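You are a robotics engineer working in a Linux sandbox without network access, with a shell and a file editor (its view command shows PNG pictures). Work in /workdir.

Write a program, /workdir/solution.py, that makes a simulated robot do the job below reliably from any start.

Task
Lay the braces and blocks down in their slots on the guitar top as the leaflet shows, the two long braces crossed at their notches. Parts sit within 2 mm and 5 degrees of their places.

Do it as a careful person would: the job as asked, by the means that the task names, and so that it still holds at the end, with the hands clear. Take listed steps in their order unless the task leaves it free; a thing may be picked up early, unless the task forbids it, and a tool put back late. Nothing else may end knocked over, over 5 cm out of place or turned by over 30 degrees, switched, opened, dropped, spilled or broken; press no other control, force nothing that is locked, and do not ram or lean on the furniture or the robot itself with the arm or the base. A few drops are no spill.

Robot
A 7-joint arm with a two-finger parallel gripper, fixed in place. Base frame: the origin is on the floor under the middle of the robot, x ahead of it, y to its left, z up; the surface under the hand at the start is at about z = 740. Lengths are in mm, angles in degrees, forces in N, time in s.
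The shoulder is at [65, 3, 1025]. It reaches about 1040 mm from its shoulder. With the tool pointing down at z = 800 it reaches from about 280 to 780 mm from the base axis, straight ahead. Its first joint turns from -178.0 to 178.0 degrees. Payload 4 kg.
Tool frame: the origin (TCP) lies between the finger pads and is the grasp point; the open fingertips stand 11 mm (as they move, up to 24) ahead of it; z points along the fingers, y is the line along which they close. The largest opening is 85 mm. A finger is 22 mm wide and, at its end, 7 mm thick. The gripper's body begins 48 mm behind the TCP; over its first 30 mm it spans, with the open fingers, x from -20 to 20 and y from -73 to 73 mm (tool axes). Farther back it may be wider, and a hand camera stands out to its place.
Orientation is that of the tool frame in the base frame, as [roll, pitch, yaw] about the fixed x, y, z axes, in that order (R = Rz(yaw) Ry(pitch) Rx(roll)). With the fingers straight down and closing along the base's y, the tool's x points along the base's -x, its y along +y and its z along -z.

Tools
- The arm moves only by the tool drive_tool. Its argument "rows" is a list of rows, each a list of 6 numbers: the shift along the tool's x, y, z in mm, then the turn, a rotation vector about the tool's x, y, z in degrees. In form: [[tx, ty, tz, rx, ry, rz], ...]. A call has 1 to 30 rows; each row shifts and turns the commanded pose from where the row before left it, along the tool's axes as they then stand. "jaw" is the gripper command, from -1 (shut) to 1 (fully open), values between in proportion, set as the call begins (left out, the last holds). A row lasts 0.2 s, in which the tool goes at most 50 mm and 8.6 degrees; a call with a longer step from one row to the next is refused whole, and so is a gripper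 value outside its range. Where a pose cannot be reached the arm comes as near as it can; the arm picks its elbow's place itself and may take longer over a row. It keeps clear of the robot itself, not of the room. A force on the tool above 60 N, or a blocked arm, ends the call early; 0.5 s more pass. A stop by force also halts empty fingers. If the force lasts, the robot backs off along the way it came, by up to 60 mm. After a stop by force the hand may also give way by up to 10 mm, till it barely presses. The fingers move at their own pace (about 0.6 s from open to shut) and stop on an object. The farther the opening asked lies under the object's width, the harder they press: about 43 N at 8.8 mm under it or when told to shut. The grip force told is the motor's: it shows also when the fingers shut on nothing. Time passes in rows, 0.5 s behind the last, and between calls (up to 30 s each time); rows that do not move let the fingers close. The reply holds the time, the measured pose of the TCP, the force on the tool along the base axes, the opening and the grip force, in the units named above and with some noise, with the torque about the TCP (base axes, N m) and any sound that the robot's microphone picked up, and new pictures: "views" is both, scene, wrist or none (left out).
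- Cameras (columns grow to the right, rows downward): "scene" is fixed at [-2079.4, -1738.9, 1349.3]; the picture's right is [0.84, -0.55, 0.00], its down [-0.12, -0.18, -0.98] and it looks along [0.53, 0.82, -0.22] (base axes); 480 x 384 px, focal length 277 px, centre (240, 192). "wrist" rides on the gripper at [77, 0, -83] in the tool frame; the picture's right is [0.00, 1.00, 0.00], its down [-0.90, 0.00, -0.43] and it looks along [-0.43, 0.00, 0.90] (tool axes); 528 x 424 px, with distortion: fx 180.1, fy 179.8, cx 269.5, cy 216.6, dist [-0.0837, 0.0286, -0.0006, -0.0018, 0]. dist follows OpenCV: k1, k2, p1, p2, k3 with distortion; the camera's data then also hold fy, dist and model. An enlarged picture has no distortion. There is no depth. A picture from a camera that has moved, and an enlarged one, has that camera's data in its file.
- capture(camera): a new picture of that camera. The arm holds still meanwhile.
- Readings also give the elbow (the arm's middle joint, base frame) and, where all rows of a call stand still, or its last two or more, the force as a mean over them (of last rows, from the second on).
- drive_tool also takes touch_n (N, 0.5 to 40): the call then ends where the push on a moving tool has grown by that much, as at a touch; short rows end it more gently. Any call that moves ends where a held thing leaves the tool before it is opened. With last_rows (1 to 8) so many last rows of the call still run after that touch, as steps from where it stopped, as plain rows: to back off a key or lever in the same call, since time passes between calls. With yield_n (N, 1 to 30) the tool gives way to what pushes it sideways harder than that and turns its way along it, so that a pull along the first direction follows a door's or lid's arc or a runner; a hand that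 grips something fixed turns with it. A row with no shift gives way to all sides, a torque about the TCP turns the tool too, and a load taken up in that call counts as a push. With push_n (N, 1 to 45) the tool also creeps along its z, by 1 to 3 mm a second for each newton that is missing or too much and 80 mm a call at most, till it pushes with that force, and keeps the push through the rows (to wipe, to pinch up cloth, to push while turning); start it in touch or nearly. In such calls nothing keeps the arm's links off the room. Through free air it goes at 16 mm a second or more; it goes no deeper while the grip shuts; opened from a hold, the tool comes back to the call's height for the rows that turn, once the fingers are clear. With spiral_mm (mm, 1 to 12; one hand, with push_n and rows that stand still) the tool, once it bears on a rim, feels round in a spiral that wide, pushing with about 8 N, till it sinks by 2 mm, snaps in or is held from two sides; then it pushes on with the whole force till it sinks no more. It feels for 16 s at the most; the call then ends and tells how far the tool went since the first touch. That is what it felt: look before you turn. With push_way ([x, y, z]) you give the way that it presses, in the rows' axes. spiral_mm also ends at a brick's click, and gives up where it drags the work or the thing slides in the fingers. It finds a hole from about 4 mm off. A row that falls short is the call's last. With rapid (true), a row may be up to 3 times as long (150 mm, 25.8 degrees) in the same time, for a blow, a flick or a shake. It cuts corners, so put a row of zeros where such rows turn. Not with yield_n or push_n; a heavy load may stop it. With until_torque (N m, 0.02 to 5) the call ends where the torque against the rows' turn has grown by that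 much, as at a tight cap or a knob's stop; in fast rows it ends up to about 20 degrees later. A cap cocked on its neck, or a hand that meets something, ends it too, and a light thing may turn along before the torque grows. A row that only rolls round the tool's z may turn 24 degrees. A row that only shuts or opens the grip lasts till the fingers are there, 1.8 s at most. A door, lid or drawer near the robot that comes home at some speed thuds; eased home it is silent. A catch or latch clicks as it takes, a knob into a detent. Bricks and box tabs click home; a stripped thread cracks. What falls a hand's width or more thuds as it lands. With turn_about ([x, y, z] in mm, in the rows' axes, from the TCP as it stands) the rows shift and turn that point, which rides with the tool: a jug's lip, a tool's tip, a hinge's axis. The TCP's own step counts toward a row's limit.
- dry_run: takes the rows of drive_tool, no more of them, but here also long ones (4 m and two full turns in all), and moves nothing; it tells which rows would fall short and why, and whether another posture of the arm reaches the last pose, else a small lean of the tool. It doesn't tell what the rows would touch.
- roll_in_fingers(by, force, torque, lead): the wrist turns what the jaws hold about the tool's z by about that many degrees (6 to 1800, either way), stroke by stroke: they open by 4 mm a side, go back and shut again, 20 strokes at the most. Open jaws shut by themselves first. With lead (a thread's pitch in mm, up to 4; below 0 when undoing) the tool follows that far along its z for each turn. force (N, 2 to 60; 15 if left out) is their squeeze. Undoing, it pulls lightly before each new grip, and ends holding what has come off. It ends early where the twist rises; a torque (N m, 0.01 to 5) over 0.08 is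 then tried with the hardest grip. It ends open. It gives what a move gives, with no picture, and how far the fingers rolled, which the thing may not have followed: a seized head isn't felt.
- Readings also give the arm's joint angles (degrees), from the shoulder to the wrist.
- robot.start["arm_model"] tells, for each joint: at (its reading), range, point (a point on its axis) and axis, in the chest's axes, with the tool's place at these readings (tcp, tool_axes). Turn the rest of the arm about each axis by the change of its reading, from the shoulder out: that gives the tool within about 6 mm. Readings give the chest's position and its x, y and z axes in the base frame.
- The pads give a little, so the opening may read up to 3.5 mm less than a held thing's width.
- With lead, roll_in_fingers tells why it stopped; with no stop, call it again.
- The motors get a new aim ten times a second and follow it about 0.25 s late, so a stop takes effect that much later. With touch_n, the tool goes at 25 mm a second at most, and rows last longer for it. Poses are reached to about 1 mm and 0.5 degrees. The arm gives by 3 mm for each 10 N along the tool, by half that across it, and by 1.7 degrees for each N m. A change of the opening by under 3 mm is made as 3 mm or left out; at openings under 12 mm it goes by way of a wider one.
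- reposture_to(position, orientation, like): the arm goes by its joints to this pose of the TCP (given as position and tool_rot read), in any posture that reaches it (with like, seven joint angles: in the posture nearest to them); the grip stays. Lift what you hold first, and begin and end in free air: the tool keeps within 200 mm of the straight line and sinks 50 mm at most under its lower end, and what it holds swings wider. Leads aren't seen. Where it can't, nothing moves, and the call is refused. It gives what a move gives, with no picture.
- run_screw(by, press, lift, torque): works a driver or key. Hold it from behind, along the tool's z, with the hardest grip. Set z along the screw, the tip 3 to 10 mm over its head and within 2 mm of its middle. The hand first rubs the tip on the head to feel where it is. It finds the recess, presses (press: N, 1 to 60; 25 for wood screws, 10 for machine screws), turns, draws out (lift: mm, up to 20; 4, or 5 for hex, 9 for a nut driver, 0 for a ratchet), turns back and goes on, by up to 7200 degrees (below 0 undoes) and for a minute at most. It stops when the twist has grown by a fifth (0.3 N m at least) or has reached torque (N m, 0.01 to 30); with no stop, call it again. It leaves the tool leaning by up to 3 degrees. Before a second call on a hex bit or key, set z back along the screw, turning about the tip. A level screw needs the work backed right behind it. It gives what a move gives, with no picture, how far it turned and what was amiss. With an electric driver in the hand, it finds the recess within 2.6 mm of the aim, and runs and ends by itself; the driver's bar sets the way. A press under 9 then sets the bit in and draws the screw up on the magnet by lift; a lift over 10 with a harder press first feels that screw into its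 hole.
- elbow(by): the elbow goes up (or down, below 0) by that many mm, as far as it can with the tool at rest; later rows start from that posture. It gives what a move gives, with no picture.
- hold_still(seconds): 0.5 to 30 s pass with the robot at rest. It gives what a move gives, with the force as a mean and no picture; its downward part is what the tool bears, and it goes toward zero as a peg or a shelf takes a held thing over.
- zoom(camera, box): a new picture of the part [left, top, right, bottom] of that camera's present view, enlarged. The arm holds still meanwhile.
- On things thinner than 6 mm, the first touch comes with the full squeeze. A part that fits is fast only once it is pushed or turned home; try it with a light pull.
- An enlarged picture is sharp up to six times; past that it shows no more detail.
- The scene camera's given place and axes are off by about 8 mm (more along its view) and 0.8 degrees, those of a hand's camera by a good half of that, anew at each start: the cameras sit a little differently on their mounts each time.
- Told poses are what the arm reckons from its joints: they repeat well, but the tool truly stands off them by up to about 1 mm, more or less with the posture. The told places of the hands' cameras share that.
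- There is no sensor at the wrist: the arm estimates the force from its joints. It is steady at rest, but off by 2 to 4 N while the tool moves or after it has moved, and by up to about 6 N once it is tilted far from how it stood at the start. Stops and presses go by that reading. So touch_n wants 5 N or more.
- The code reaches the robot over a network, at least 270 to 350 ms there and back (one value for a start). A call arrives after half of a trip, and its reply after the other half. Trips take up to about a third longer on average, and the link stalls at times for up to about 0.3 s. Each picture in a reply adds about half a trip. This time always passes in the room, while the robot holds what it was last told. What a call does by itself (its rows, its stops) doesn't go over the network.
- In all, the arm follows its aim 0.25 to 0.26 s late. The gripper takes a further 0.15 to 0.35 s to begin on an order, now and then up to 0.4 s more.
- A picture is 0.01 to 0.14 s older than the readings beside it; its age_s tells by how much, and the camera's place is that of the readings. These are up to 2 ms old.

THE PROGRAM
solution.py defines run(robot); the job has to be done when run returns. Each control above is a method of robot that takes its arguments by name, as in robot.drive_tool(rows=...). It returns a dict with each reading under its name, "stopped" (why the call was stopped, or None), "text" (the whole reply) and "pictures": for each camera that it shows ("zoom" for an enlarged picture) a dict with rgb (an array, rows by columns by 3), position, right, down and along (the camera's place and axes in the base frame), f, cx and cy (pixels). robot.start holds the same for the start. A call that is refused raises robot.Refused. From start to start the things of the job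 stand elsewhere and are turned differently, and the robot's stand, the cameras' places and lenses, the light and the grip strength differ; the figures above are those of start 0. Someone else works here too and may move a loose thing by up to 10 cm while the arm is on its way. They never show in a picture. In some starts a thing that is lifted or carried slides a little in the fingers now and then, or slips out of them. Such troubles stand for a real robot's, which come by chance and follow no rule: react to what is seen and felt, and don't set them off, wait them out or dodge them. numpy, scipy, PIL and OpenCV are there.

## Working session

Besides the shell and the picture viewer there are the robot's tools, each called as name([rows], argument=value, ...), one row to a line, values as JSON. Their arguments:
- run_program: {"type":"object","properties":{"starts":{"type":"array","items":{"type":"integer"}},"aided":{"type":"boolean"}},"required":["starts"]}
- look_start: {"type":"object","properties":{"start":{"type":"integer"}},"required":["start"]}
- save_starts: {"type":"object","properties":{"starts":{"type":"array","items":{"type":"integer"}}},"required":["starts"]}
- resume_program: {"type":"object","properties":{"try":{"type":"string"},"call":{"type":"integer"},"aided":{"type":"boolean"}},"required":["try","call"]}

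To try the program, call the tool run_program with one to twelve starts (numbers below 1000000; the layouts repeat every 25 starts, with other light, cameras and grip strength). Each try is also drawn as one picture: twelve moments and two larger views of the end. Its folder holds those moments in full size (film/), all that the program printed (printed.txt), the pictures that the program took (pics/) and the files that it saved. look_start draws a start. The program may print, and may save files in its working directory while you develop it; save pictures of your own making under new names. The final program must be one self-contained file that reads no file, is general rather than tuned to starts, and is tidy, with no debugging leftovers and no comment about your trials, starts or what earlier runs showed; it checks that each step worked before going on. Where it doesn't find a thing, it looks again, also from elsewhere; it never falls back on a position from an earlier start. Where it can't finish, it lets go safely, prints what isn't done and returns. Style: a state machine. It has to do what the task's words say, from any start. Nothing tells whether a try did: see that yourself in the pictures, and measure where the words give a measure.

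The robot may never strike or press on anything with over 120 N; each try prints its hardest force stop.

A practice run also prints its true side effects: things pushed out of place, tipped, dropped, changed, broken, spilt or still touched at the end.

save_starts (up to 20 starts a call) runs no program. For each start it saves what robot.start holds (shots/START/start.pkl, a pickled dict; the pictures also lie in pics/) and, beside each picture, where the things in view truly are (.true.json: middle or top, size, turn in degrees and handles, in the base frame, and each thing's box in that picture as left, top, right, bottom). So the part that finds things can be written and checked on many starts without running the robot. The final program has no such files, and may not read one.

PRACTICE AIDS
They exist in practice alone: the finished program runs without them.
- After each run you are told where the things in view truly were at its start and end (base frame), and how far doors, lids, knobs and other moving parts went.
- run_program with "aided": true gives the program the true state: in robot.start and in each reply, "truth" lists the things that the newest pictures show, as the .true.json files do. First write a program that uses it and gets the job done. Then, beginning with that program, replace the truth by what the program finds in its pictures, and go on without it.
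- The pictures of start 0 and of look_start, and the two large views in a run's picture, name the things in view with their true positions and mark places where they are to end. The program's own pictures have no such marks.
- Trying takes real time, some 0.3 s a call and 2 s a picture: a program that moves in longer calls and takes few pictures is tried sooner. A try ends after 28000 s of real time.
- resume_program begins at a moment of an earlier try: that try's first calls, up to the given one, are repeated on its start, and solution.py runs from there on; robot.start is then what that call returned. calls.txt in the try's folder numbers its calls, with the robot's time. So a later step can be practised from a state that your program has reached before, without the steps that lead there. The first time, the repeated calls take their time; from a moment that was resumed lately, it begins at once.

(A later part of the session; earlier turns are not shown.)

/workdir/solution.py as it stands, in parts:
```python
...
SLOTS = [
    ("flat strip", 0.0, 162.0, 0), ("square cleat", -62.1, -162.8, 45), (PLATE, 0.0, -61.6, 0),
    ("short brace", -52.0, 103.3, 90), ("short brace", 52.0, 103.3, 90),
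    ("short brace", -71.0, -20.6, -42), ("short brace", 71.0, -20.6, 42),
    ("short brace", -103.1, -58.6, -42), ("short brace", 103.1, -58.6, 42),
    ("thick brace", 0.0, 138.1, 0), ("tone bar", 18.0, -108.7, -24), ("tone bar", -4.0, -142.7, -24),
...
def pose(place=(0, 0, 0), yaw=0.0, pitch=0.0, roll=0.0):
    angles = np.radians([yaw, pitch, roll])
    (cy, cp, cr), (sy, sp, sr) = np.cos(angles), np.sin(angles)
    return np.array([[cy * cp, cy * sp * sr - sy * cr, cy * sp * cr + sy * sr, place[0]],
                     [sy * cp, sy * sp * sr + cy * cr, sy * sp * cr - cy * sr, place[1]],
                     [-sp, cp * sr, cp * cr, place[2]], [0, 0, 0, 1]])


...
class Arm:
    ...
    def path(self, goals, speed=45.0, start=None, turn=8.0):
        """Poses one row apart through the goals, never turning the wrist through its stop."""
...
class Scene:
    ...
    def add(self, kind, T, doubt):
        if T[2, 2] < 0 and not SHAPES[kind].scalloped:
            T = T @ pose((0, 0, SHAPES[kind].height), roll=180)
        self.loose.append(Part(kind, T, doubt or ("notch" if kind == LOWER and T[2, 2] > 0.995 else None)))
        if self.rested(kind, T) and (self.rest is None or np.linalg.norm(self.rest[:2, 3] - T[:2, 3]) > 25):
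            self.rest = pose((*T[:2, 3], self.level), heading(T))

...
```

run_program(starts=[97,98,99,123,124,129,130,158,159,160,161,163])

```text
start 97: the program ran to its end; ended at 928 s after 539 calls; force stops 0; side effects: none; picture: runs/082_start97/film.png
truly, at the start (base frame, mm): long lower brace middle [556.0, 287.0, 748.0], turned 0.0 degrees; long upper brace middle [477.0, -245.0, 748.0], turned -7.0 degrees; thick brace middle [578.0, 346.0, 749.0], turned -3.0 degrees; tone bar middle [372.0, -195.0, 747.0], turned -2.0 degrees; short brace middle [422.0, -301.0, 745.0], turned 10.0 degrees; short brace middle [395.0, 419.0, 745.0], turned -20.0 degrees; short brace middle [466.0, -341.0, 745.0], turned -8.0 degrees; short brace middle [496.0, 393.0, 745.0], turned 24.0 degrees; short brace middle [684.0, -341.0, 745.0], turned -14.0 degrees; short brace middle [636.0, 415.0, 745.0], turned 35.0 degrees; flat strip middle [536.0, 461.0, 744.0], turned 25.0 degrees; neck block middle [751.0, -399.0, 760.0], turned -147.0 degrees; tail block middle [512.0, -446.0, 760.0], turned -67.0 degrees; bridge plate middle [383.0, 340.0, 752.0], turned 5.0 degrees; square cleat middle [636.0, -366.0, 743.0], turned -2.0 degrees; plate rest middle [383.0, 340.0, 745.0], turned 5.0 degrees
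truly, at the end (base frame, mm): long lower brace middle [513.0, 24.0, 763.0], turned -48.0 degrees; long upper brace middle [493.0, 24.0, 763.0], turned -132.0 degrees; thick brace middle [504.0, 170.0, 764.0], turned 0.0 degrees; tone bar middle [499.0, -111.0, 762.0], turned -24.0 degrees; tone bar middle [521.0, -77.0, 762.0], turned -24.0 degrees; short brace middle [400.0, -27.0, 760.0], turned -42.0 degrees; short brace middle [607.0, -27.0, 760.0], turned 42.0 degrees; short brace middle [574.0, 11.0, 760.0], turned 42.0 degrees; short brace middle [431.0, 11.0, 760.0], turned -42.0 degrees; short brace middle [555.0, 134.0, 760.0], turned 90.0 degrees; short brace middle [451.0, 134.0, 760.0], turned 90.0 degrees; flat strip middle [503.0, 194.0, 759.0], turned 0.0 degrees; neck block middle [503.0, 222.0, 775.0], turned 180.0 degrees; tail block middle [503.0, -157.0, 775.0], turned 0.0 degrees; bridge plate middle [503.0, -30.0, 757.0], turned 0.0 degrees; square cleat middle [440.0, -131.0, 758.0], turned -45.0 degrees
All braces and blocks lie in their slots.

start 98: the program ran to its end; ended at 885 s after 508 calls; force stops 0; side effects: none; picture: runs/082_start98/film.png
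truly, at the start (base frame, mm): long upper brace middle [627.0, 203.0, 748.0], turned 46.0 degrees; tone bar middle [480.0, 75.0, 747.0], turned 156.0 degrees; short brace middle [653.0, 89.0, 745.0], turned 25.0 degrees; short brace middle [669.0, 296.0, 745.0], turned 44.0 degrees; short brace middle [729.0, 229.0, 745.0], turned 58.0 degrees; neck block middle [751.0, 24.0, 760.0], turned 59.0 degrees; tail block middle [659.0, 32.0, 760.0], turned -126.0 degrees; square cleat middle [584.0, 35.0, 743.0], turned 46.0 degrees
truly, at the end (base frame, mm): long lower brace middle [417.0, 380.0, 763.0], turned -3.0 degrees; long upper brace middle [403.0, 366.0, 763.0], turned -87.0 degrees; thick brace middle [307.0, 477.0, 764.0], turned 45.0 degrees; tone bar middle [493.0, 314.0, 762.0], turned -159.0 degrees; tone bar middle [502.0, 274.0, 762.0], turned -159.0 degrees; short brace middle [518.0, 409.0, 760.0], turned 87.0 degrees; short brace middle [294.0, 414.0, 760.0], turned 135.0 degrees; short brace middle [372.0, 264.0, 760.0], turned 3.0 degrees; short brace middle [368.0, 313.0, 760.0], turned 3.0 degrees; short brace middle [368.0, 487.0, 760.0], turned 135.0 degrees; short brace middle [469.0, 414.0, 760.0], turned 87.0 degrees; flat strip middle [289.0, 493.0, 759.0], turned -135.0 degrees; neck block middle [269.0, 513.0, 775.0], turned 45.0 degrees; tail block middle [538.0, 245.0, 775.0], turned -135.0 degrees; bridge plate middle [447.0, 335.0, 757.0], turned 45.0 degrees; square cleat middle [476.0, 219.0, 758.0], turned 0.0 degrees
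All braces and blocks lie in their slots.

start 99: the program ran to its end; ended at 974 s after 543 calls; force stops 0; side effects: none; picture: runs/082_start99/film.png
truly, at the start (base frame, mm): long lower brace middle [177.0, 602.0, 748.0], turned 43.0 degrees; long upper brace middle [539.0, 169.0, 748.0], turned 51.0 degrees; thick brace middle [184.0, 681.0, 749.0], turned 44.0 degrees; tone bar middle [596.0, 12.0, 747.0], turned 90.0 degrees; tone bar middle [702.0, 412.0, 747.0], turned -30.0 degrees; short brace middle [570.0, 79.0, 745.0], turned 43.0 degrees; short brace middle [78.0, 573.0, 745.0], turned 46.0 degrees; short brace middle [91.0, 688.0, 745.0], turned 67.0 degrees; short brace middle [730.0, 307.0, 745.0], turned 24.0 degrees; short brace middle [148.0, 747.0, 745.0], turned 52.0 degrees; flat strip middle [-40.0, 645.0, 744.0], turned -174.0 degrees; neck block middle [718.0, 119.0, 760.0], turned 166.0 degrees; tail block middle [623.0, 133.0, 760.0], turned 29.0 degrees; bridge plate middle [0.0, 512.0, 752.0], turned 60.0 degrees; plate rest middle [0.0, 512.0, 745.0], turned 60.0 degrees; bracing leaflet middle [516.0, 655.0, 873.0], turned -41.0 degrees
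truly, at the end (base frame, mm): long lower brace middle [346.0, 380.0, 763.0], turned -3.0 degrees; long upper brace middle [331.0, 366.0, 763.0], turned -87.0 degrees; thick brace middle [236.0, 476.0, 764.0], turned 45.0 degrees; tone bar middle [423.0, 315.0, 762.0], turned 21.0 degrees; tone bar middle [432.0, 275.0, 762.0], turned 21.0 degrees; short brace middle [398.0, 414.0, 760.0], turned 87.0 degrees; short brace middle [297.0, 487.0, 760.0], turned 135.0 degrees; short brace middle [447.0, 410.0, 760.0], turned 87.0 degrees; short brace middle [224.0, 414.0, 760.0], turned 135.0 degrees; short brace middle [297.0, 313.0, 760.0], turned 3.0 degrees; short brace middle [302.0, 264.0, 760.0], turned 3.0 degrees; flat strip middle [218.0, 492.0, 759.0], turned -135.0 degrees; neck block middle [199.0, 513.0, 775.0], turned -135.0 degrees; tail block middle [466.0, 245.0, 775.0], turned 45.0 degrees; bridge plate middle [376.0, 334.0, 757.0], turned 45.0 degrees; square cleat middle [404.0, 219.0, 758.0], turned 0.0 degrees
All braces and blocks lie in their slots.

start 123: the program ran to its end; ended at 936 s after 508 calls; force stops 0; side effects: none; picture: runs/082_start123/film.png
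truly, at the start (base frame, mm): long lower brace middle [263.0, 591.0, 748.0], turned 45.0 degrees; long upper brace middle [627.0, 202.0, 748.0], turned 46.0 degrees; tone bar middle [480.0, 74.0, 747.0], turned 156.0 degrees; tone bar middle [820.0, 189.0, 747.0], turned -124.0 degrees; short brace middle [653.0, 89.0, 745.0], turned 25.0 degrees; short brace middle [669.0, 296.0, 745.0], turned 44.0 degrees; short brace middle [729.0, 228.0, 745.0], turned 58.0 degrees; neck block middle [751.0, 23.0, 760.0], turned 59.0 degrees; tail block middle [659.0, 32.0, 760.0], turned -126.0 degrees; square cleat middle [584.0, 35.0, 743.0], turned 46.0 degrees
truly, at the end (base frame, mm): long lower brace middle [417.0, 380.0, 763.0], turned -3.0 degrees; long upper brace middle [403.0, 366.0, 763.0], turned -87.0 degrees; thick brace middle [306.0, 476.0, 764.0], turned 45.0 degrees; tone bar middle [493.0, 314.0, 762.0], turned -159.0 degrees; tone bar middle [502.0, 274.0, 762.0], turned -159.0 degrees; short brace middle [518.0, 410.0, 760.0], turned 88.0 degrees; short brace middle [294.0, 414.0, 760.0], turned 135.0 degrees; short brace middle [469.0, 414.0, 760.0], turned 87.0 degrees; short brace middle [368.0, 313.0, 760.0], turned 3.0 degrees; short brace middle [368.0, 488.0, 760.0], turned 136.0 degrees; short brace middle [372.0, 264.0, 760.0], turned 3.0 degrees; flat strip middle [289.0, 493.0, 759.0], turned -135.0 degrees; neck block middle [269.0, 513.0, 775.0], turned 45.0 degrees; tail block middle [538.0, 245.0, 775.0], turned -134.0 degrees; bridge plate middle [448.0, 335.0, 757.0], turned 46.0 degrees; square cleat middle [475.0, 220.0, 758.0], turned 0.0 degrees
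All braces and blocks lie in their slots.

start 124: the program ran to its end; ended at 1357 s after 684 calls; force stops 0; side effects: none; picture: runs/082_start124/film.png
truly, at the start (base frame, mm): long upper brace middle [539.0, 169.0, 748.0], turned 51.0 degrees; tone bar middle [596.0, 12.0, 747.0], turned 90.0 degrees; tone bar middle [702.0, 412.0, 747.0], turned -30.0 degrees; short brace middle [570.0, 79.0, 745.0], turned 43.0 degrees; short brace middle [610.0, 176.0, 745.0], turned 49.0 degrees; short brace middle [730.0, 307.0, 745.0], turned 24.0 degrees; neck block middle [718.0, 119.0, 760.0], turned 166.0 degrees; tail block middle [623.0, 133.0, 760.0], turned 29.0 degrees; square cleat middle [728.0, 45.0, 743.0], turned -18.0 degrees
truly, at the end (base frame, mm): long lower brace middle [346.0, 380.0, 763.0], turned -3.0 degrees; long upper brace middle [331.0, 366.0, 763.0], turned -87.0 degrees; thick brace middle [236.0, 476.0, 764.0], turned 45.0 degrees; tone bar middle [423.0, 314.0, 762.0], turned 21.0 degrees; tone bar middle [431.0, 275.0, 762.0], turned 21.0 degrees; short brace middle [298.0, 313.0, 760.0], turned 3.0 degrees; short brace middle [297.0, 487.0, 760.0], turned 135.0 degrees; short brace middle [448.0, 410.0, 760.0], turned 87.0 degrees; short brace middle [224.0, 414.0, 760.0], turned 135.0 degrees; short brace middle [398.0, 414.0, 760.0], turned 87.0 degrees; short brace middle [302.0, 263.0, 760.0], turned 3.0 degrees; flat strip middle [218.0, 493.0, 759.0], turned 45.0 degrees; neck block middle [199.0, 513.0, 775.0], turned -135.0 degrees; tail block middle [467.0, 245.0, 775.0], turned 45.0 degrees; bridge plate middle [377.0, 335.0, 757.0], turned 45.0 degrees; square cleat middle [404.0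, 219.0, 758.0], turned 0.0 degrees
All braces and blocks lie in their slots.

start 129: the program ran to its end; ended at 1368 s after 732 calls; force stops 0; side effects: none; picture: runs/082_start129/film.png
truly, at the start (base frame, mm): long lower brace middle [531.0, 380.0, 748.0], turned 177.0 degrees; long upper brace middle [525.0, -133.0, 748.0], turned -9.0 degrees; thick brace middle [637.0, 434.0, 749.0], turned -1.0 degrees; tone bar middle [515.0, -346.0, 747.0], turned -118.0 degrees; tone bar middle [810.0, -102.0, 747.0], turned 91.0 degrees; short brace middle [534.0, -248.0, 745.0], turned 7.0 degrees; short brace middle [503.0, 507.0, 745.0], turned 6.0 degrees; short brace middle [555.0, -187.0, 745.0], turned -4.0 degrees; short brace middle [592.0, 526.0, 745.0], turned 25.0 degrees; short brace middle [666.0, -204.0, 745.0], turned -12.0 degrees; short brace middle [618.0, 466.0, 745.0], turned 5.0 degrees; flat strip middle [637.0, 578.0, 744.0], turned 179.0 degrees; neck block middle [710.0, -362.0, 760.0], turned -75.0 degrees; tail block middle [696.0, -245.0, 760.0], turned 166.0 degrees; bridge plate middle [422.0, 496.0, 752.0], turned 8.0 degrees; square cleat middle [420.0, -217.0, 743.0], turned -51.0 degrees
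truly, at the end (base frame, mm): long lower brace middle [562.0, 124.0, 763.0], turned -48.0 degrees; long upper brace middle [543.0, 124.0, 763.0], turned -132.0 degrees; thick brace middle [554.0, 270.0, 764.0], turned 0.0 degrees; tone bar middle [571.0, 23.0, 762.0], turned -24.0 degrees; tone bar middle [548.0, -11.0, 762.0], turned 156.0 degrees; short brace middle [481.0, 111.0, 760.0], turned -42.0 degrees; short brace middle [624.0, 111.0, 760.0], turned 42.0 degrees; short brace middle [605.0, 235.0, 760.0], turned 90.0 degrees; short brace middle [501.0, 236.0, 760.0], turned 90.0 degrees; short brace middle [655.0, 72.0, 760.0], turned 42.0 degrees; short brace middle [450.0, 73.0, 760.0], turned -41.0 degrees; flat strip middle [553.0, 294.0, 759.0], turned 180.0 degrees; neck block middle [553.0, 322.0, 775.0], turned 0.0 degrees; tail block middle [554.0, -57.0, 775.0], turned -180.0 degrees; bridge plate middle [553.0, 70.0, 757.0], turned 0.0 degrees; square cleat middle [491.0, -31.0, 758.0], turned -45.0 degrees
All braces and blocks lie in their slots.

start 130: the program ran to its end; ended at 1120 s after 614 calls; force stops 0; side effects: none; picture: runs/082_start130/film.png
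truly, at the start (base frame, mm): long lower brace middle [295.0, 556.0, 748.0], turned -144.0 degrees; long upper brace middle [615.0, 86.0, 748.0], turned 39.0 degrees; thick brace middle [231.0, 563.0, 749.0], turned 47.0 degrees; tone bar middle [681.0, -71.0, 747.0], turned 155.0 degrees; tone bar middle [857.0, 253.0, 747.0], turned 92.0 degrees; short brace middle [476.0, 23.0, 745.0], turned 60.0 degrees; short brace middle [671.0, 219.0, 745.0], turned 35.0 degrees; short brace middle [725.0, 110.0, 745.0], turned 28.0 degrees; neck block middle [856.0, 27.0, 760.0], turned -19.0 degrees; tail block middle [781.0, 17.0, 760.0], turned 133.0 degrees; square cleat middle [682.0, 17.0, 743.0], turned 27.0 degrees; bracing leaflet middle [637.0, 501.0, 873.0], turned -41.0 degrees
truly, at the end (base frame, mm): long lower brace middle [417.0, 309.0, 763.0], turned -3.0 degrees; long upper brace middle [402.0, 296.0, 763.0], turned -87.0 degrees; thick brace middle [307.0, 405.0, 764.0], turned 45.0 degrees; tone bar middle [494.0, 243.0, 762.0], turned -159.0 degrees; tone bar middle [502.0, 204.0, 762.0], turned 21.0 degrees; short brace middle [468.0, 344.0, 760.0], turned 87.0 degrees; short brace middle [519.0, 339.0, 760.0], turned 87.0 degrees; short brace middle [294.0, 344.0, 760.0], turned 135.0 degrees; short brace middle [368.0, 242.0, 760.0], turned 3.0 degrees; short brace middle [368.0, 417.0, 760.0], turned 135.0 degrees; short brace middle [372.0, 193.0, 760.0], turned 3.0 degrees; flat strip middle [289.0, 423.0, 759.0], turned -135.0 degrees; neck block middle [269.0, 443.0, 775.0], turned 45.0 degrees; tail block middle [538.0, 175.0, 775.0], turned -135.0 degrees; bridge plate middle [448.0, 264.0, 757.0], turned 44.0 degrees; square cleat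 middle [475.0, 149.0, 758.0], turned 0.0 degrees
The bridge plate has slipped out of the fingers.
All braces and blocks lie in their slots.

start 158: the program ran to its end; ended at 1743 s after 854 calls; force stops 0; side effects: none; picture: runs/082_start158/film.png
truly, at the start (base frame, mm): long lower brace middle [152.0, 644.0, 748.0], turned 49.0 degrees; long upper brace middle [514.0, 265.0, 748.0], turned 39.0 degrees; thick brace middle [168.0, 719.0, 749.0], turned 47.0 degrees; tone bar middle [309.0, 195.0, 747.0], turned 130.0 degrees; tone bar middle [583.0, 266.0, 747.0], turned 52.0 degrees; short brace middle [614.0, 195.0, 745.0], turned 41.0 degrees; short brace middle [72.0, 623.0, 745.0], turned 27.0 degrees; short brace middle [589.0, 214.0, 745.0], turned 58.0 degrees; short brace middle [63.0, 726.0, 745.0], turned 40.0 degrees; short brace middle [682.0, 277.0, 745.0], turned 50.0 degrees; short brace middle [138.0, 777.0, 745.0], turned 72.0 degrees; flat strip middle [258.0, 805.0, 744.0], turned 140.0 degrees; neck block middle [677.0, 350.0, 760.0], turned -46.0 degrees; tail block middle [564.0, 65.0, 760.0], turned -8.0 degrees; bridge plate middle [-13.0, 619.0, 752.0], turned 35.0 degrees; square cleat middle [655.0, 231.0, 743.0], turned 126.0 degrees
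truly, at the end (base frame, mm): long lower brace middle [346.0, 451.0, 763.0], turned -3.0 degrees; long upper brace middle [331.0, 437.0, 763.0], turned -87.0 degrees; thick brace middle [235.0, 547.0, 764.0], turned 45.0 degrees; tone bar middle [431.0, 345.0, 762.0], turned -159.0 degrees; tone bar middle [423.0, 385.0, 762.0], turned 21.0 degrees; short brace middle [302.0, 334.0, 760.0], turned 3.0 degrees; short brace middle [297.0, 559.0, 760.0], turned 135.0 degrees; short brace middle [448.0, 481.0, 760.0], turned 87.0 degrees; short brace middle [297.0, 384.0, 760.0], turned 3.0 degrees; short brace middle [224.0, 485.0, 760.0], turned 135.0 degrees; short brace middle [398.0, 485.0, 760.0], turned 87.0 degrees; flat strip middle [219.0, 564.0, 759.0], turned 45.0 degrees; neck block middle [199.0, 584.0, 775.0], turned 45.0 degrees; tail block middle [467.0, 316.0, 775.0], turned 45.0 degrees; bridge plate middle [377.0, 406.0, 757.0], turned 45.0 degrees; square cleat middle [405.0, 290.0, 758.0], turned 90.0 degrees
All braces and blocks lie in their slots.

start 159: the program ran to its end; ended at 1064 s after 591 calls; force stops 0; side effects: none; picture: runs/082_start159/film.png
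truly, at the start (base frame, mm): long lower brace middle [203.0, 697.0, 748.0], turned 51.0 degrees; long upper brace middle [520.0, 249.0, 748.0], turned 43.0 degrees; thick brace middle [133.0, 697.0, 749.0], turned 50.0 degrees; tone bar middle [803.0, 207.0, 747.0], turned -98.0 degrees; tone bar middle [603.0, 292.0, 747.0], turned 45.0 degrees; short brace middle [28.0, 678.0, 745.0], turned 53.0 degrees; short brace middle [624.0, 198.0, 745.0], turned 43.0 degrees; short brace middle [64.0, 732.0, 745.0], turned 17.0 degrees; short brace middle [594.0, 226.0, 745.0], turned 17.0 degrees; short brace middle [227.0, 818.0, 745.0], turned 66.0 degrees; flat strip middle [-36.0, 785.0, 744.0], turned -72.0 degrees; neck block middle [703.0, 273.0, 760.0], turned 43.0 degrees; tail block middle [665.0, 169.0, 760.0], turned 98.0 degrees; bridge plate middle [29.0, 591.0, 752.0], turned 43.0 degrees; plate rest middle [29.0, 591.0, 745.0], turned 43.0 degrees
truly, at the end (base frame, mm): long lower brace middle [346.0, 451.0, 763.0], turned -3.0 degrees; long upper brace middle [332.0, 436.0, 763.0], turned -87.0 degrees; thick brace middle [236.0, 547.0, 764.0], turned 45.0 degrees; tone bar middle [431.0, 345.0, 762.0], turned -159.0 degrees; tone bar middle [423.0, 385.0, 762.0], turned 21.0 degrees; short brace middle [297.0, 384.0, 760.0], turned 3.0 degrees; short brace middle [297.0, 558.0, 760.0], turned 135.0 degrees; short brace middle [398.0, 485.0, 760.0], turned 87.0 degrees; short brace middle [447.0, 481.0, 760.0], turned 87.0 degrees; short brace middle [223.0, 485.0, 760.0], turned 135.0 degrees; short brace middle [302.0, 335.0, 760.0], turned 3.0 degrees; flat strip middle [218.0, 564.0, 759.0], turned -135.0 degrees; neck block middle [198.0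, 584.0, 775.0], turned 45.0 degrees; tail block middle [467.0, 316.0, 775.0], turned 45.0 degrees; bridge plate middle [376.0, 405.0, 757.0], turned 45.0 degrees; square cleat middle [404.0, 290.0, 758.0], turned 180.0 degrees
All braces and blocks lie in their slots.

start 160: the program ran to its end; ended at 917 s after 507 calls; force stops 0; side effects: none; picture: runs/082_start160/film.png
truly, at the start (base frame, mm): long lower brace middle [453.0, 408.0, 748.0], turned 1.0 degrees; long upper brace middle [423.0, -124.0, 748.0], turned -7.0 degrees; thick brace middle [524.0, 444.0, 749.0], turned -2.0 degrees; tone bar middle [500.0, -323.0, 747.0], turned 137.0 degrees; tone bar middle [322.0, -239.0, 747.0], turned -133.0 degrees; short brace middle [420.0, -190.0, 745.0], turned -32.0 degrees; short brace middle [394.0, 513.0, 745.0], turned -29.0 degrees; short brace middle [508.0, -247.0, 745.0], turned -10.0 degrees; short brace middle [471.0, 491.0, 745.0], turned 11.0 degrees; short brace middle [646.0, -199.0, 745.0], turned -21.0 degrees; short brace middle [553.0, 497.0, 745.0], turned 31.0 degrees; flat strip middle [637.0, 598.0, 744.0], turned -108.0 degrees; neck block middle [673.0, -344.0, 760.0], turned 133.0 degrees; tail block middle [507.0, -182.0, 760.0], turned -6.0 degrees; bridge plate middle [323.0, 460.0, 752.0], turned 17.0 degrees
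truly, at the end (base frame, mm): long lower brace middle [463.0, 124.0, 763.0], turned -48.0 degrees; long upper brace middle [443.0, 124.0, 763.0], turned -132.0 degrees; thick brace middle [454.0, 270.0, 764.0], turned 0.0 degrees; tone bar middle [471.0, 23.0, 762.0], turned 156.0 degrees; tone bar middle [449.0, -11.0, 762.0], turned -24.0 degrees; short brace middle [505.0, 235.0, 760.0], turned 90.0 degrees; short brace middle [557.0, 73.0, 760.0], turned 42.0 degrees; short brace middle [524.0, 111.0, 760.0], turned 42.0 degrees; short brace middle [350.0, 73.0, 760.0], turned -42.0 degrees; short brace middle [401.0, 235.0, 760.0], turned 90.0 degrees; short brace middle [381.0, 111.0, 760.0], turned -42.0 degrees; flat strip middle [453.0, 294.0, 759.0], turned 180.0 degrees; neck block middle [453.0, 322.0, 775.0], turned 180.0 degrees; tail block middle [453.0, -57.0, 775.0], turned 0.0 degrees; bridge plate middle [452.0, 70.0, 757.0], turned 0.0 degrees; square cleat middle [391.0, -30.0, 758.0], turned -135.0 degrees
All braces and blocks lie in their slots.

start 161: the program ran to its end; ended at 928 s after 511 calls; force stops 0; side effects: none; picture: runs/082_start161/film.png
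truly, at the start (base frame, mm): long lower brace middle [120.0, 618.0, 748.0], turned 43.0 degrees; long upper brace middle [509.0, 231.0, 748.0], turned 47.0 degrees; thick brace middle [160.0, 725.0, 749.0], turned 50.0 degrees; tone bar middle [291.0, 151.0, 747.0], turned -42.0 degrees; tone bar middle [494.0, 16.0, 747.0], turned -160.0 degrees; short brace middle [501.0, 161.0, 745.0], turned 19.0 degrees; short brace middle [625.0, 205.0, 745.0], turned 54.0 degrees; short brace middle [549.0, 199.0, 745.0], turned 80.0 degrees; neck block middle [762.0, 236.0, 760.0], turned -43.0 degrees; tail block middle [558.0, 108.0, 760.0], turned 35.0 degrees; square cleat middle [451.0, 105.0, 743.0], turned -165.0 degrees
truly, at the end (base frame, mm): long lower brace middle [310.0, 415.0, 763.0], turned -3.0 degrees; long upper brace middle [296.0, 401.0, 763.0], turned -87.0 degrees; thick brace middle [201.0, 512.0, 764.0], turned 45.0 degrees; tone bar middle [396.0, 309.0, 762.0], turned 21.0 degrees; tone bar middle [388.0, 349.0, 762.0], turned -159.0 degrees; short brace middle [188.0, 450.0, 760.0], turned 135.0 degrees; short brace middle [261.0, 523.0, 760.0], turned 135.0 degrees; short brace middle [261.0, 349.0, 760.0], turned 3.0 degrees; short brace middle [363.0, 450.0, 760.0], turned 87.0 degrees; short brace middle [266.0, 299.0, 760.0], turned 3.0 degrees; short brace middle [412.0, 445.0, 760.0], turned 87.0 degrees; flat strip middle [183.0, 529.0, 759.0], turned -135.0 degrees; neck block middle [163.0, 549.0, 775.0], turned 45.0 degrees; tail block middle [431.0, 281.0, 775.0], turned 45.0 degrees; bridge plate middle [341.0, 370.0, 757.0], turned 45.0 degrees; square cleat middle [369.0, 255.0, 758.0], turned -180.0 degrees
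All braces and blocks lie in their slots.

start 163: the program ran to its end; ended at 921 s after 508 calls; force stops 0; side effects: none; picture: runs/082_start163/film.png
truly, at the start (base frame, mm): long lower brace middle [203.0, 544.0, 748.0], turned 44.0 degrees; long upper brace middle [625.0, 236.0, 748.0], turned 49.0 degrees; thick brace middle [239.0, 653.0, 749.0], turned 37.0 degrees; tone bar middle [538.0, 66.0, 747.0], turned 49.0 degrees; tone bar middle [816.0, 353.0, 747.0], turned -93.0 degrees; short brace middle [125.0, 576.0, 745.0], turned 21.0 degrees; short brace middle [607.0, 149.0, 745.0], turned 49.0 degrees; short brace middle [174.0, 657.0, 745.0], turned 47.0 degrees; short brace middle [708.0, 249.0, 745.0], turned 15.0 degrees; short brace middle [356.0, 754.0, 745.0], turned 66.0 degrees; neck block middle [735.0, 14.0, 760.0], turned 36.0 degrees; tail block middle [762.0, 104.0, 760.0], turned 88.0 degrees; square cleat middle [490.0, 105.0, 743.0], turned -139.0 degrees
truly, at the end (base frame, mm): long lower brace middle [416.0, 380.0, 763.0], turned -3.0 degrees; long upper brace middle [403.0, 366.0, 763.0], turned -87.0 degrees; thick brace middle [306.0, 476.0, 764.0], turned 45.0 degrees; tone bar middle [493.0, 314.0, 762.0], turned 21.0 degrees; tone bar middle [503.0, 275.0, 762.0], turned -159.0 degrees; short brace middle [468.0, 414.0, 760.0], turned 87.0 degrees; short brace middle [372.0, 263.0, 760.0], turned 3.0 degrees; short brace middle [368.0, 313.0, 760.0], turned 3.0 degrees; short brace middle [368.0, 487.0, 760.0], turned 135.0 degrees; short brace middle [294.0, 414.0, 760.0], turned 135.0 degrees; short brace middle [518.0, 410.0, 760.0], turned 87.0 degrees; flat strip middle [289.0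, 493.0, 759.0], turned 45.0 degrees; neck block middle [269.0, 513.0, 775.0], turned 45.0 degrees; tail block middle [538.0, 245.0, 775.0], turned 45.0 degrees; bridge plate middle [448.0, 335.0, 757.0], turned 45.0 degrees; square cleat middle [475.0, 220.0, 758.0], turned 180.0 degrees
All braces and blocks lie in their slots.
```

```bash
cd /workdir; ls runs/082_start130; cat dev/t92.py; grep -n "^SLOTS" -A22 solution.py; cat runs/082_start130/printed.txt
```

```text
calls.txt
film
film.png
pics
printed.txt
solution.py
import sys,glob,pickle,numpy as np
from lib import *
for run in sys.argv[1:]:
    seen={}; fs=sorted(glob.glob(f'../runs/{run}/d*.pkl'))
    D=[pickle.load(open(f,'rb')) for f in fs[-4:]]
    T=max((d['truth'] for d in D[::-1] if len(d['scene']['laid'])==16),key=len); B=D[-1]['scene']['board']
    P=[];Q=[];N=[];A=[];Z=[]
    for s,(kind,*_) in enumerate(SLOTS):
        S=slot_pose(B,s); c=[t for t in T if t['name']==kind]
        if not c: continue
        t=min(c,key=lambda t:np.linalg.norm(S[:2,3]-t['centre'][:2]))
        if np.linalg.norm(S[:2,3]-t['centre'][:2])>15: continue
        P.append(S[:2,3]);Q.append(t['centre'][:2]);N.append(s);A.append(wrap(t['yaw']-heading(S),90 if 'cleat' in kind else 180));Z.append((t['centre'][2]-B[2,3]-SLOT_FLOOR-SHAPES[kind].height/2,t.get('tilt')))
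    P,Q=np.array(P),np.array(Q); p,q=P-P.mean(0),Q-Q.mean(0); a=np.arctan2((p[:,0]*q[:,1]-p[:,1]*q[:,0]).sum(),(p*q).sum())
    e=q-p@pose(yaw=np.degrees(a))[:2,:2].T; r=np.linalg.norm(e,axis=1)
    print(run,len(N),'worst',r.max().round(2),'slot',N[r.argmax()],e[r.argmax()].round(1),'angle',np.abs(A).max().round(1),'z',np.round(np.ptp([z for z,_ in Z]),1),'tilt',max(t or 0 for _,t in Z))
59:SLOTS = [
60-    ("flat strip", 0.0, 162.0, 0), ("square cleat", -62.1, -162.8, 45), (PLATE, 0.0, -61.6, 0),
61-    ("short brace", -52.0, 103.3, 90), ("short brace", 52.0, 103.3, 90),
62-    ("short brace", -71.0, -20.6, -42), ("short brace", 71.0, -20.6, 42),
63-    ("short brace", -103.1, -58.6, -42), ("short brace", 103.1, -58.6, 42),
64-    ("thick brace", 0.0, 138.1, 0), ("tone bar", 18.0, -108.7, -24), ("tone bar", -4.0, -142.7, -24),
65-    (LOWER, 10.1, -7.9, 132), (UPPER, -10.1, -7.9, 48),
66-    ("tail block", 0.0, -188.7, 0), ("neck block", 0.0, 189.7, 0),
67-]
68-
69-# ------------------------------------------------------------------ the robot
70-UPPER_ARM, FOREARM, HAND_LENGTH = 421.0, 314.4, 309.5
71-CAMERA_PLACE, CAMERA_TILT = (76.7, 0.0, -83.5), 25.5
72-FINGER_HALF, FINGER_THICK = 11.0, 7.5
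73-PICTURE_SIZE = (528, 424)
74-RELEASE = 6.0
75-
76-
77-# ------------------------------------------------------------------ poses
78-def pose(place=(0, 0, 0), yaw=0.0, pitch=0.0, roll=0.0):
79-    angles = np.radians([yaw, pitch, roll])
80-    (cy, cp, cr), (sy, sp, sr) = np.cos(angles), np.sin(angles)
81-    return np.array([[cy * cp, cy * sp * sr - sy * cr, cy * sp * cr + sy * sr, place[0]],
The bridge plate has slipped out of the fingers.
All braces and blocks lie in their slots.
```

View /workdir/runs/082_start158/film.png

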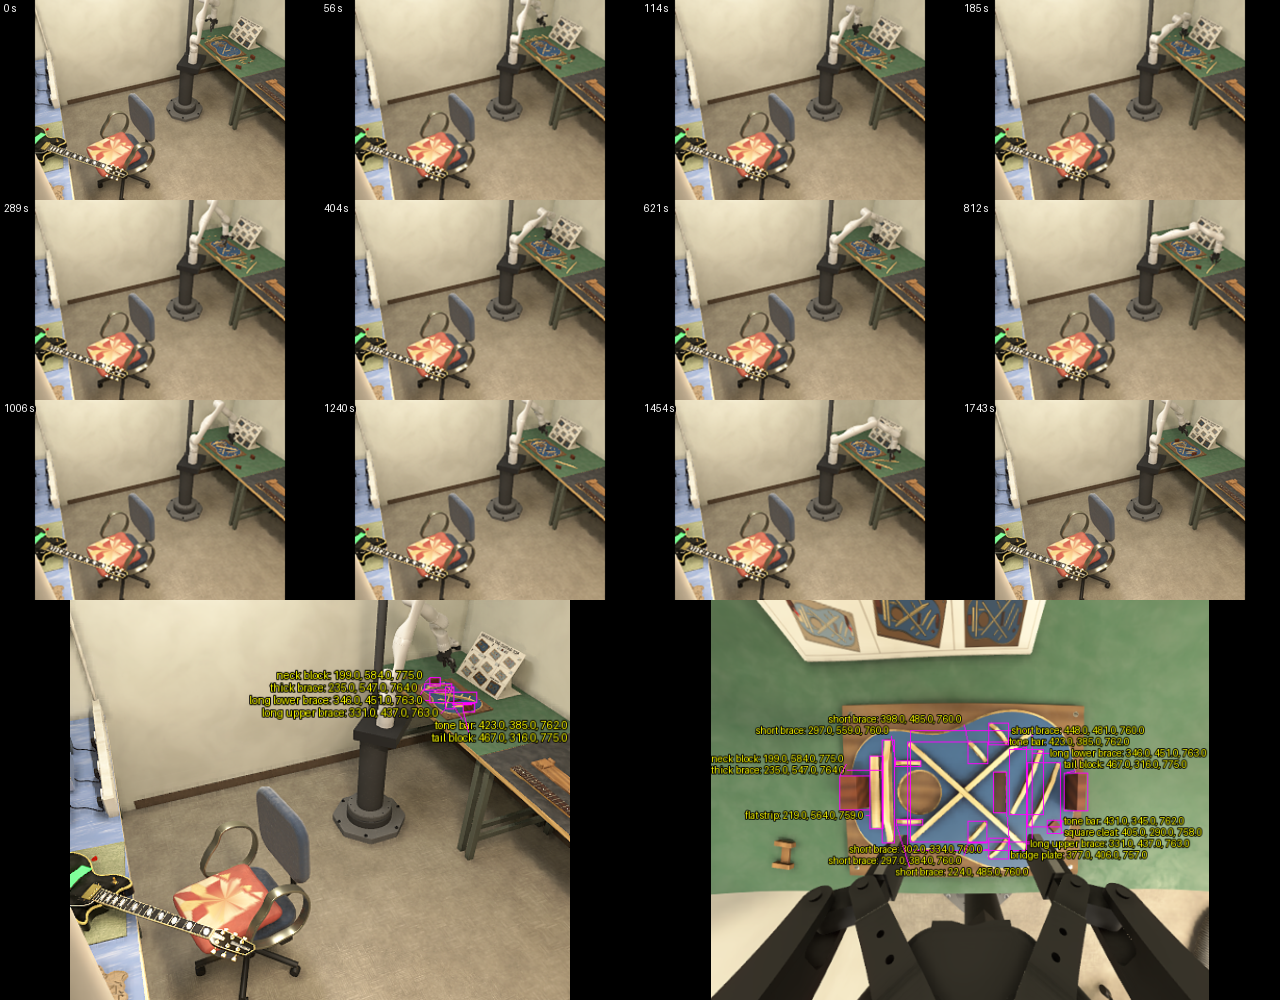

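```bash
cd /workdir/dev && cat > t_end.py <<'E'
import numpy as np, sys
sys.dont_write_bytecode=True
sys.path.insert(0,'/workdir')
from solution import SLOTS, pose
K=['long lower brace','long upper brace','thick brace']+['tone bar']*2+['short brace']*6+['flat strip','neck block','tail block','bridge plate','square cleat']
Z=[763,763,764,762,762]+[760]*6+[759,775,775,757,758]
def check(name,s):
    v=np.array(s.split(),float).reshape(16,3)
    idx={k:[i for i,q in enumerate(K) if q==k] for k in K}
    d=v[12,:2]-v[13,:2]; a=np.degrees(np.arctan2(d[1],d[0]))-90; c=(v[12,:2]+v[13,:2])/2
    R=pose(yaw=a)[:2,:2]; P=[];Q=[];Y=[];used=set()
    for kind,x,y,t in SLOTS:
        p=c+R@(x,y); i=min(idx[kind],key=lambda i:np.linalg.norm(v[i,:2]-p)); used.add(i)
        P.append((x,y));Q.append(v[i,:2]);Y.append((v[i,2]-t,90 if 'cleat' in kind else 180))
    P,Q=np.array(P),np.array(Q);p,q=P-P.mean(0),Q-Q.mean(0)
    a=np.degrees(np.arctan2((p[:,0]*q[:,1]-p[:,1]*q[:,0]).sum(),(p*q).sum()))
    e=np.linalg.norm(q-p@pose(yaw=a)[:2,:2].T,axis=1)
    ang=[abs((y-a+m/2)%m-m/2) for y,m in Y]
    print(name,len(used),'worst mm',e.max().round(2),SLOTS[e.argmax()][0],'deg',round(max(ang),1))
for l in open(sys.argv[1]):
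    if l.strip():
        n,s=l.split(':');check(n,s)
E
cat > e082.txt <<'E'
97: 513 24 -48 493 24 -132 504 170 0 499 -111 -24 521 -77 -24 400 -27 -42 607 -27 42 574 11 42 431 11 -42 555 134 90 451 134 90 503 194 0 503 222 180 503 -157 0 503 -30 0 440 -131 -45
98: 417 380 -3 403 366 -87 307 477 45 493 314 -159 502 274 -159 518 409 87 294 414 135 372 264 3 368 313 3 368 487 135 469 414 87 289 493 -135 269 513 45 538 245 -135 447 335 45 476 219 0
99: 346 380 -3 331 366 -87 236 476 45 423 315 21 432 275 21 398 414 87 297 487 135 447 410 87 224 414 135 297 313 3 302 264 3 218 492 -135 199 513 -135 466 245 45 376 334 45 404 219 0
123: 417 380 -3 403 366 -87 306 476 45 493 314 -159 502 274 -159 518 410 88 294 414 135 469 414 87 368 313 3 368 488 136 372 264 3 289 493 -135 269 513 45 538 245 -134 448 335 46 475 220 0
124: 346 380 -3 331 366 -87 236 476 45 423 314 21 431 275 21 298 313 3 297 487 135 448 410 87 224 414 135 398 414 87 302 263 3 218 493 45 199 513 -135 467 245 45 377 335 45 404 219 0
129: 562 124 -48 543 124 -132 554 270 0 571 23 -24 548 -11 156 481 111 -42 624 111 42 605 235 90 501 236 90 655 72 42 450 73 -41 553 294 180 553 322 0 554 -57 -180 553 70 0 491 -31 -45
130: 417 309 -3 402 296 -87 307 405 45 494 243 -159 502 204 21 468 344 87 519 339 87 294 344 135 368 242 3 368 417 135 372 193 3 289 423 -135 269 443 45 538 175 -135 448 264 44 475 149 0
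158: 346 451 -3 331 437 -87 235 547 45 431 345 -159 423 385 21 302 334 3 297 559 135 448 481 87 297 384 3 224 485 135 398 485 87 219 564 45 199 584 45 467 316 45 377 406 45 405 290 90
159: 346 451 -3 332 436 -87 236 547 45 431 345 -159 423 385 21 297 384 3 297 558 135 398 485 87 447 481 87 223 485 135 302 335 3 218 564 -135 198 584 45 467 316 45 376 405 45 404 290 180
160: 463 124 -48 443 124 -132 454 270 0 471 23 156 449 -11 -24 505 235 90 557 73 42 524 111 42 350 73 -42 401 235 90 381 111 -42 453 294 180 453 322 180 453 -57 0 452 70 0 391 -30 -135
161: 310 415 -3 296 401 -87 201 512 45 396 309 21 388 349 -159 188 450 135 261 523 135 261 349 3 363 450 87 266 299 3 412 445 87 183 529 -135 163 549 45 431 281 45 341 370 45 369 255 -180
163: 416 380 -3 403 366 -87 306 476 45 493 314 21 503 275 -159 468 414 87 372 263 3 368 313 3 368 487 135 294 414 135 518 410 87 289 493 45 269 513 45 538 245 45 448 335 45 475 220 180
E
python3 t_end.py e082.txt; cmp /workdir/solution.py /workdir/final_v5.py && echo same
```

```text
97 16 worst mm 1.0 short brace deg 0.1
98 16 worst mm 1.28 thick brace deg 0.0
99 16 worst mm 1.05 short brace deg 0.0
123 16 worst mm 0.9 neck block deg 1.0
124 16 worst mm 1.02 short brace deg 0.0
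129 16 worst mm 1.39 short brace deg 1.1
130 16 worst mm 1.35 neck block deg 1.0
158 16 worst mm 0.89 short brace deg 0.0
159 16 worst mm 1.16 neck block deg 0.0
160 16 worst mm 1.04 short brace deg 0.0
161 16 worst mm 1.13 neck block deg 0.1
163 16 worst mm 1.22 short brace deg 0.1
same
```

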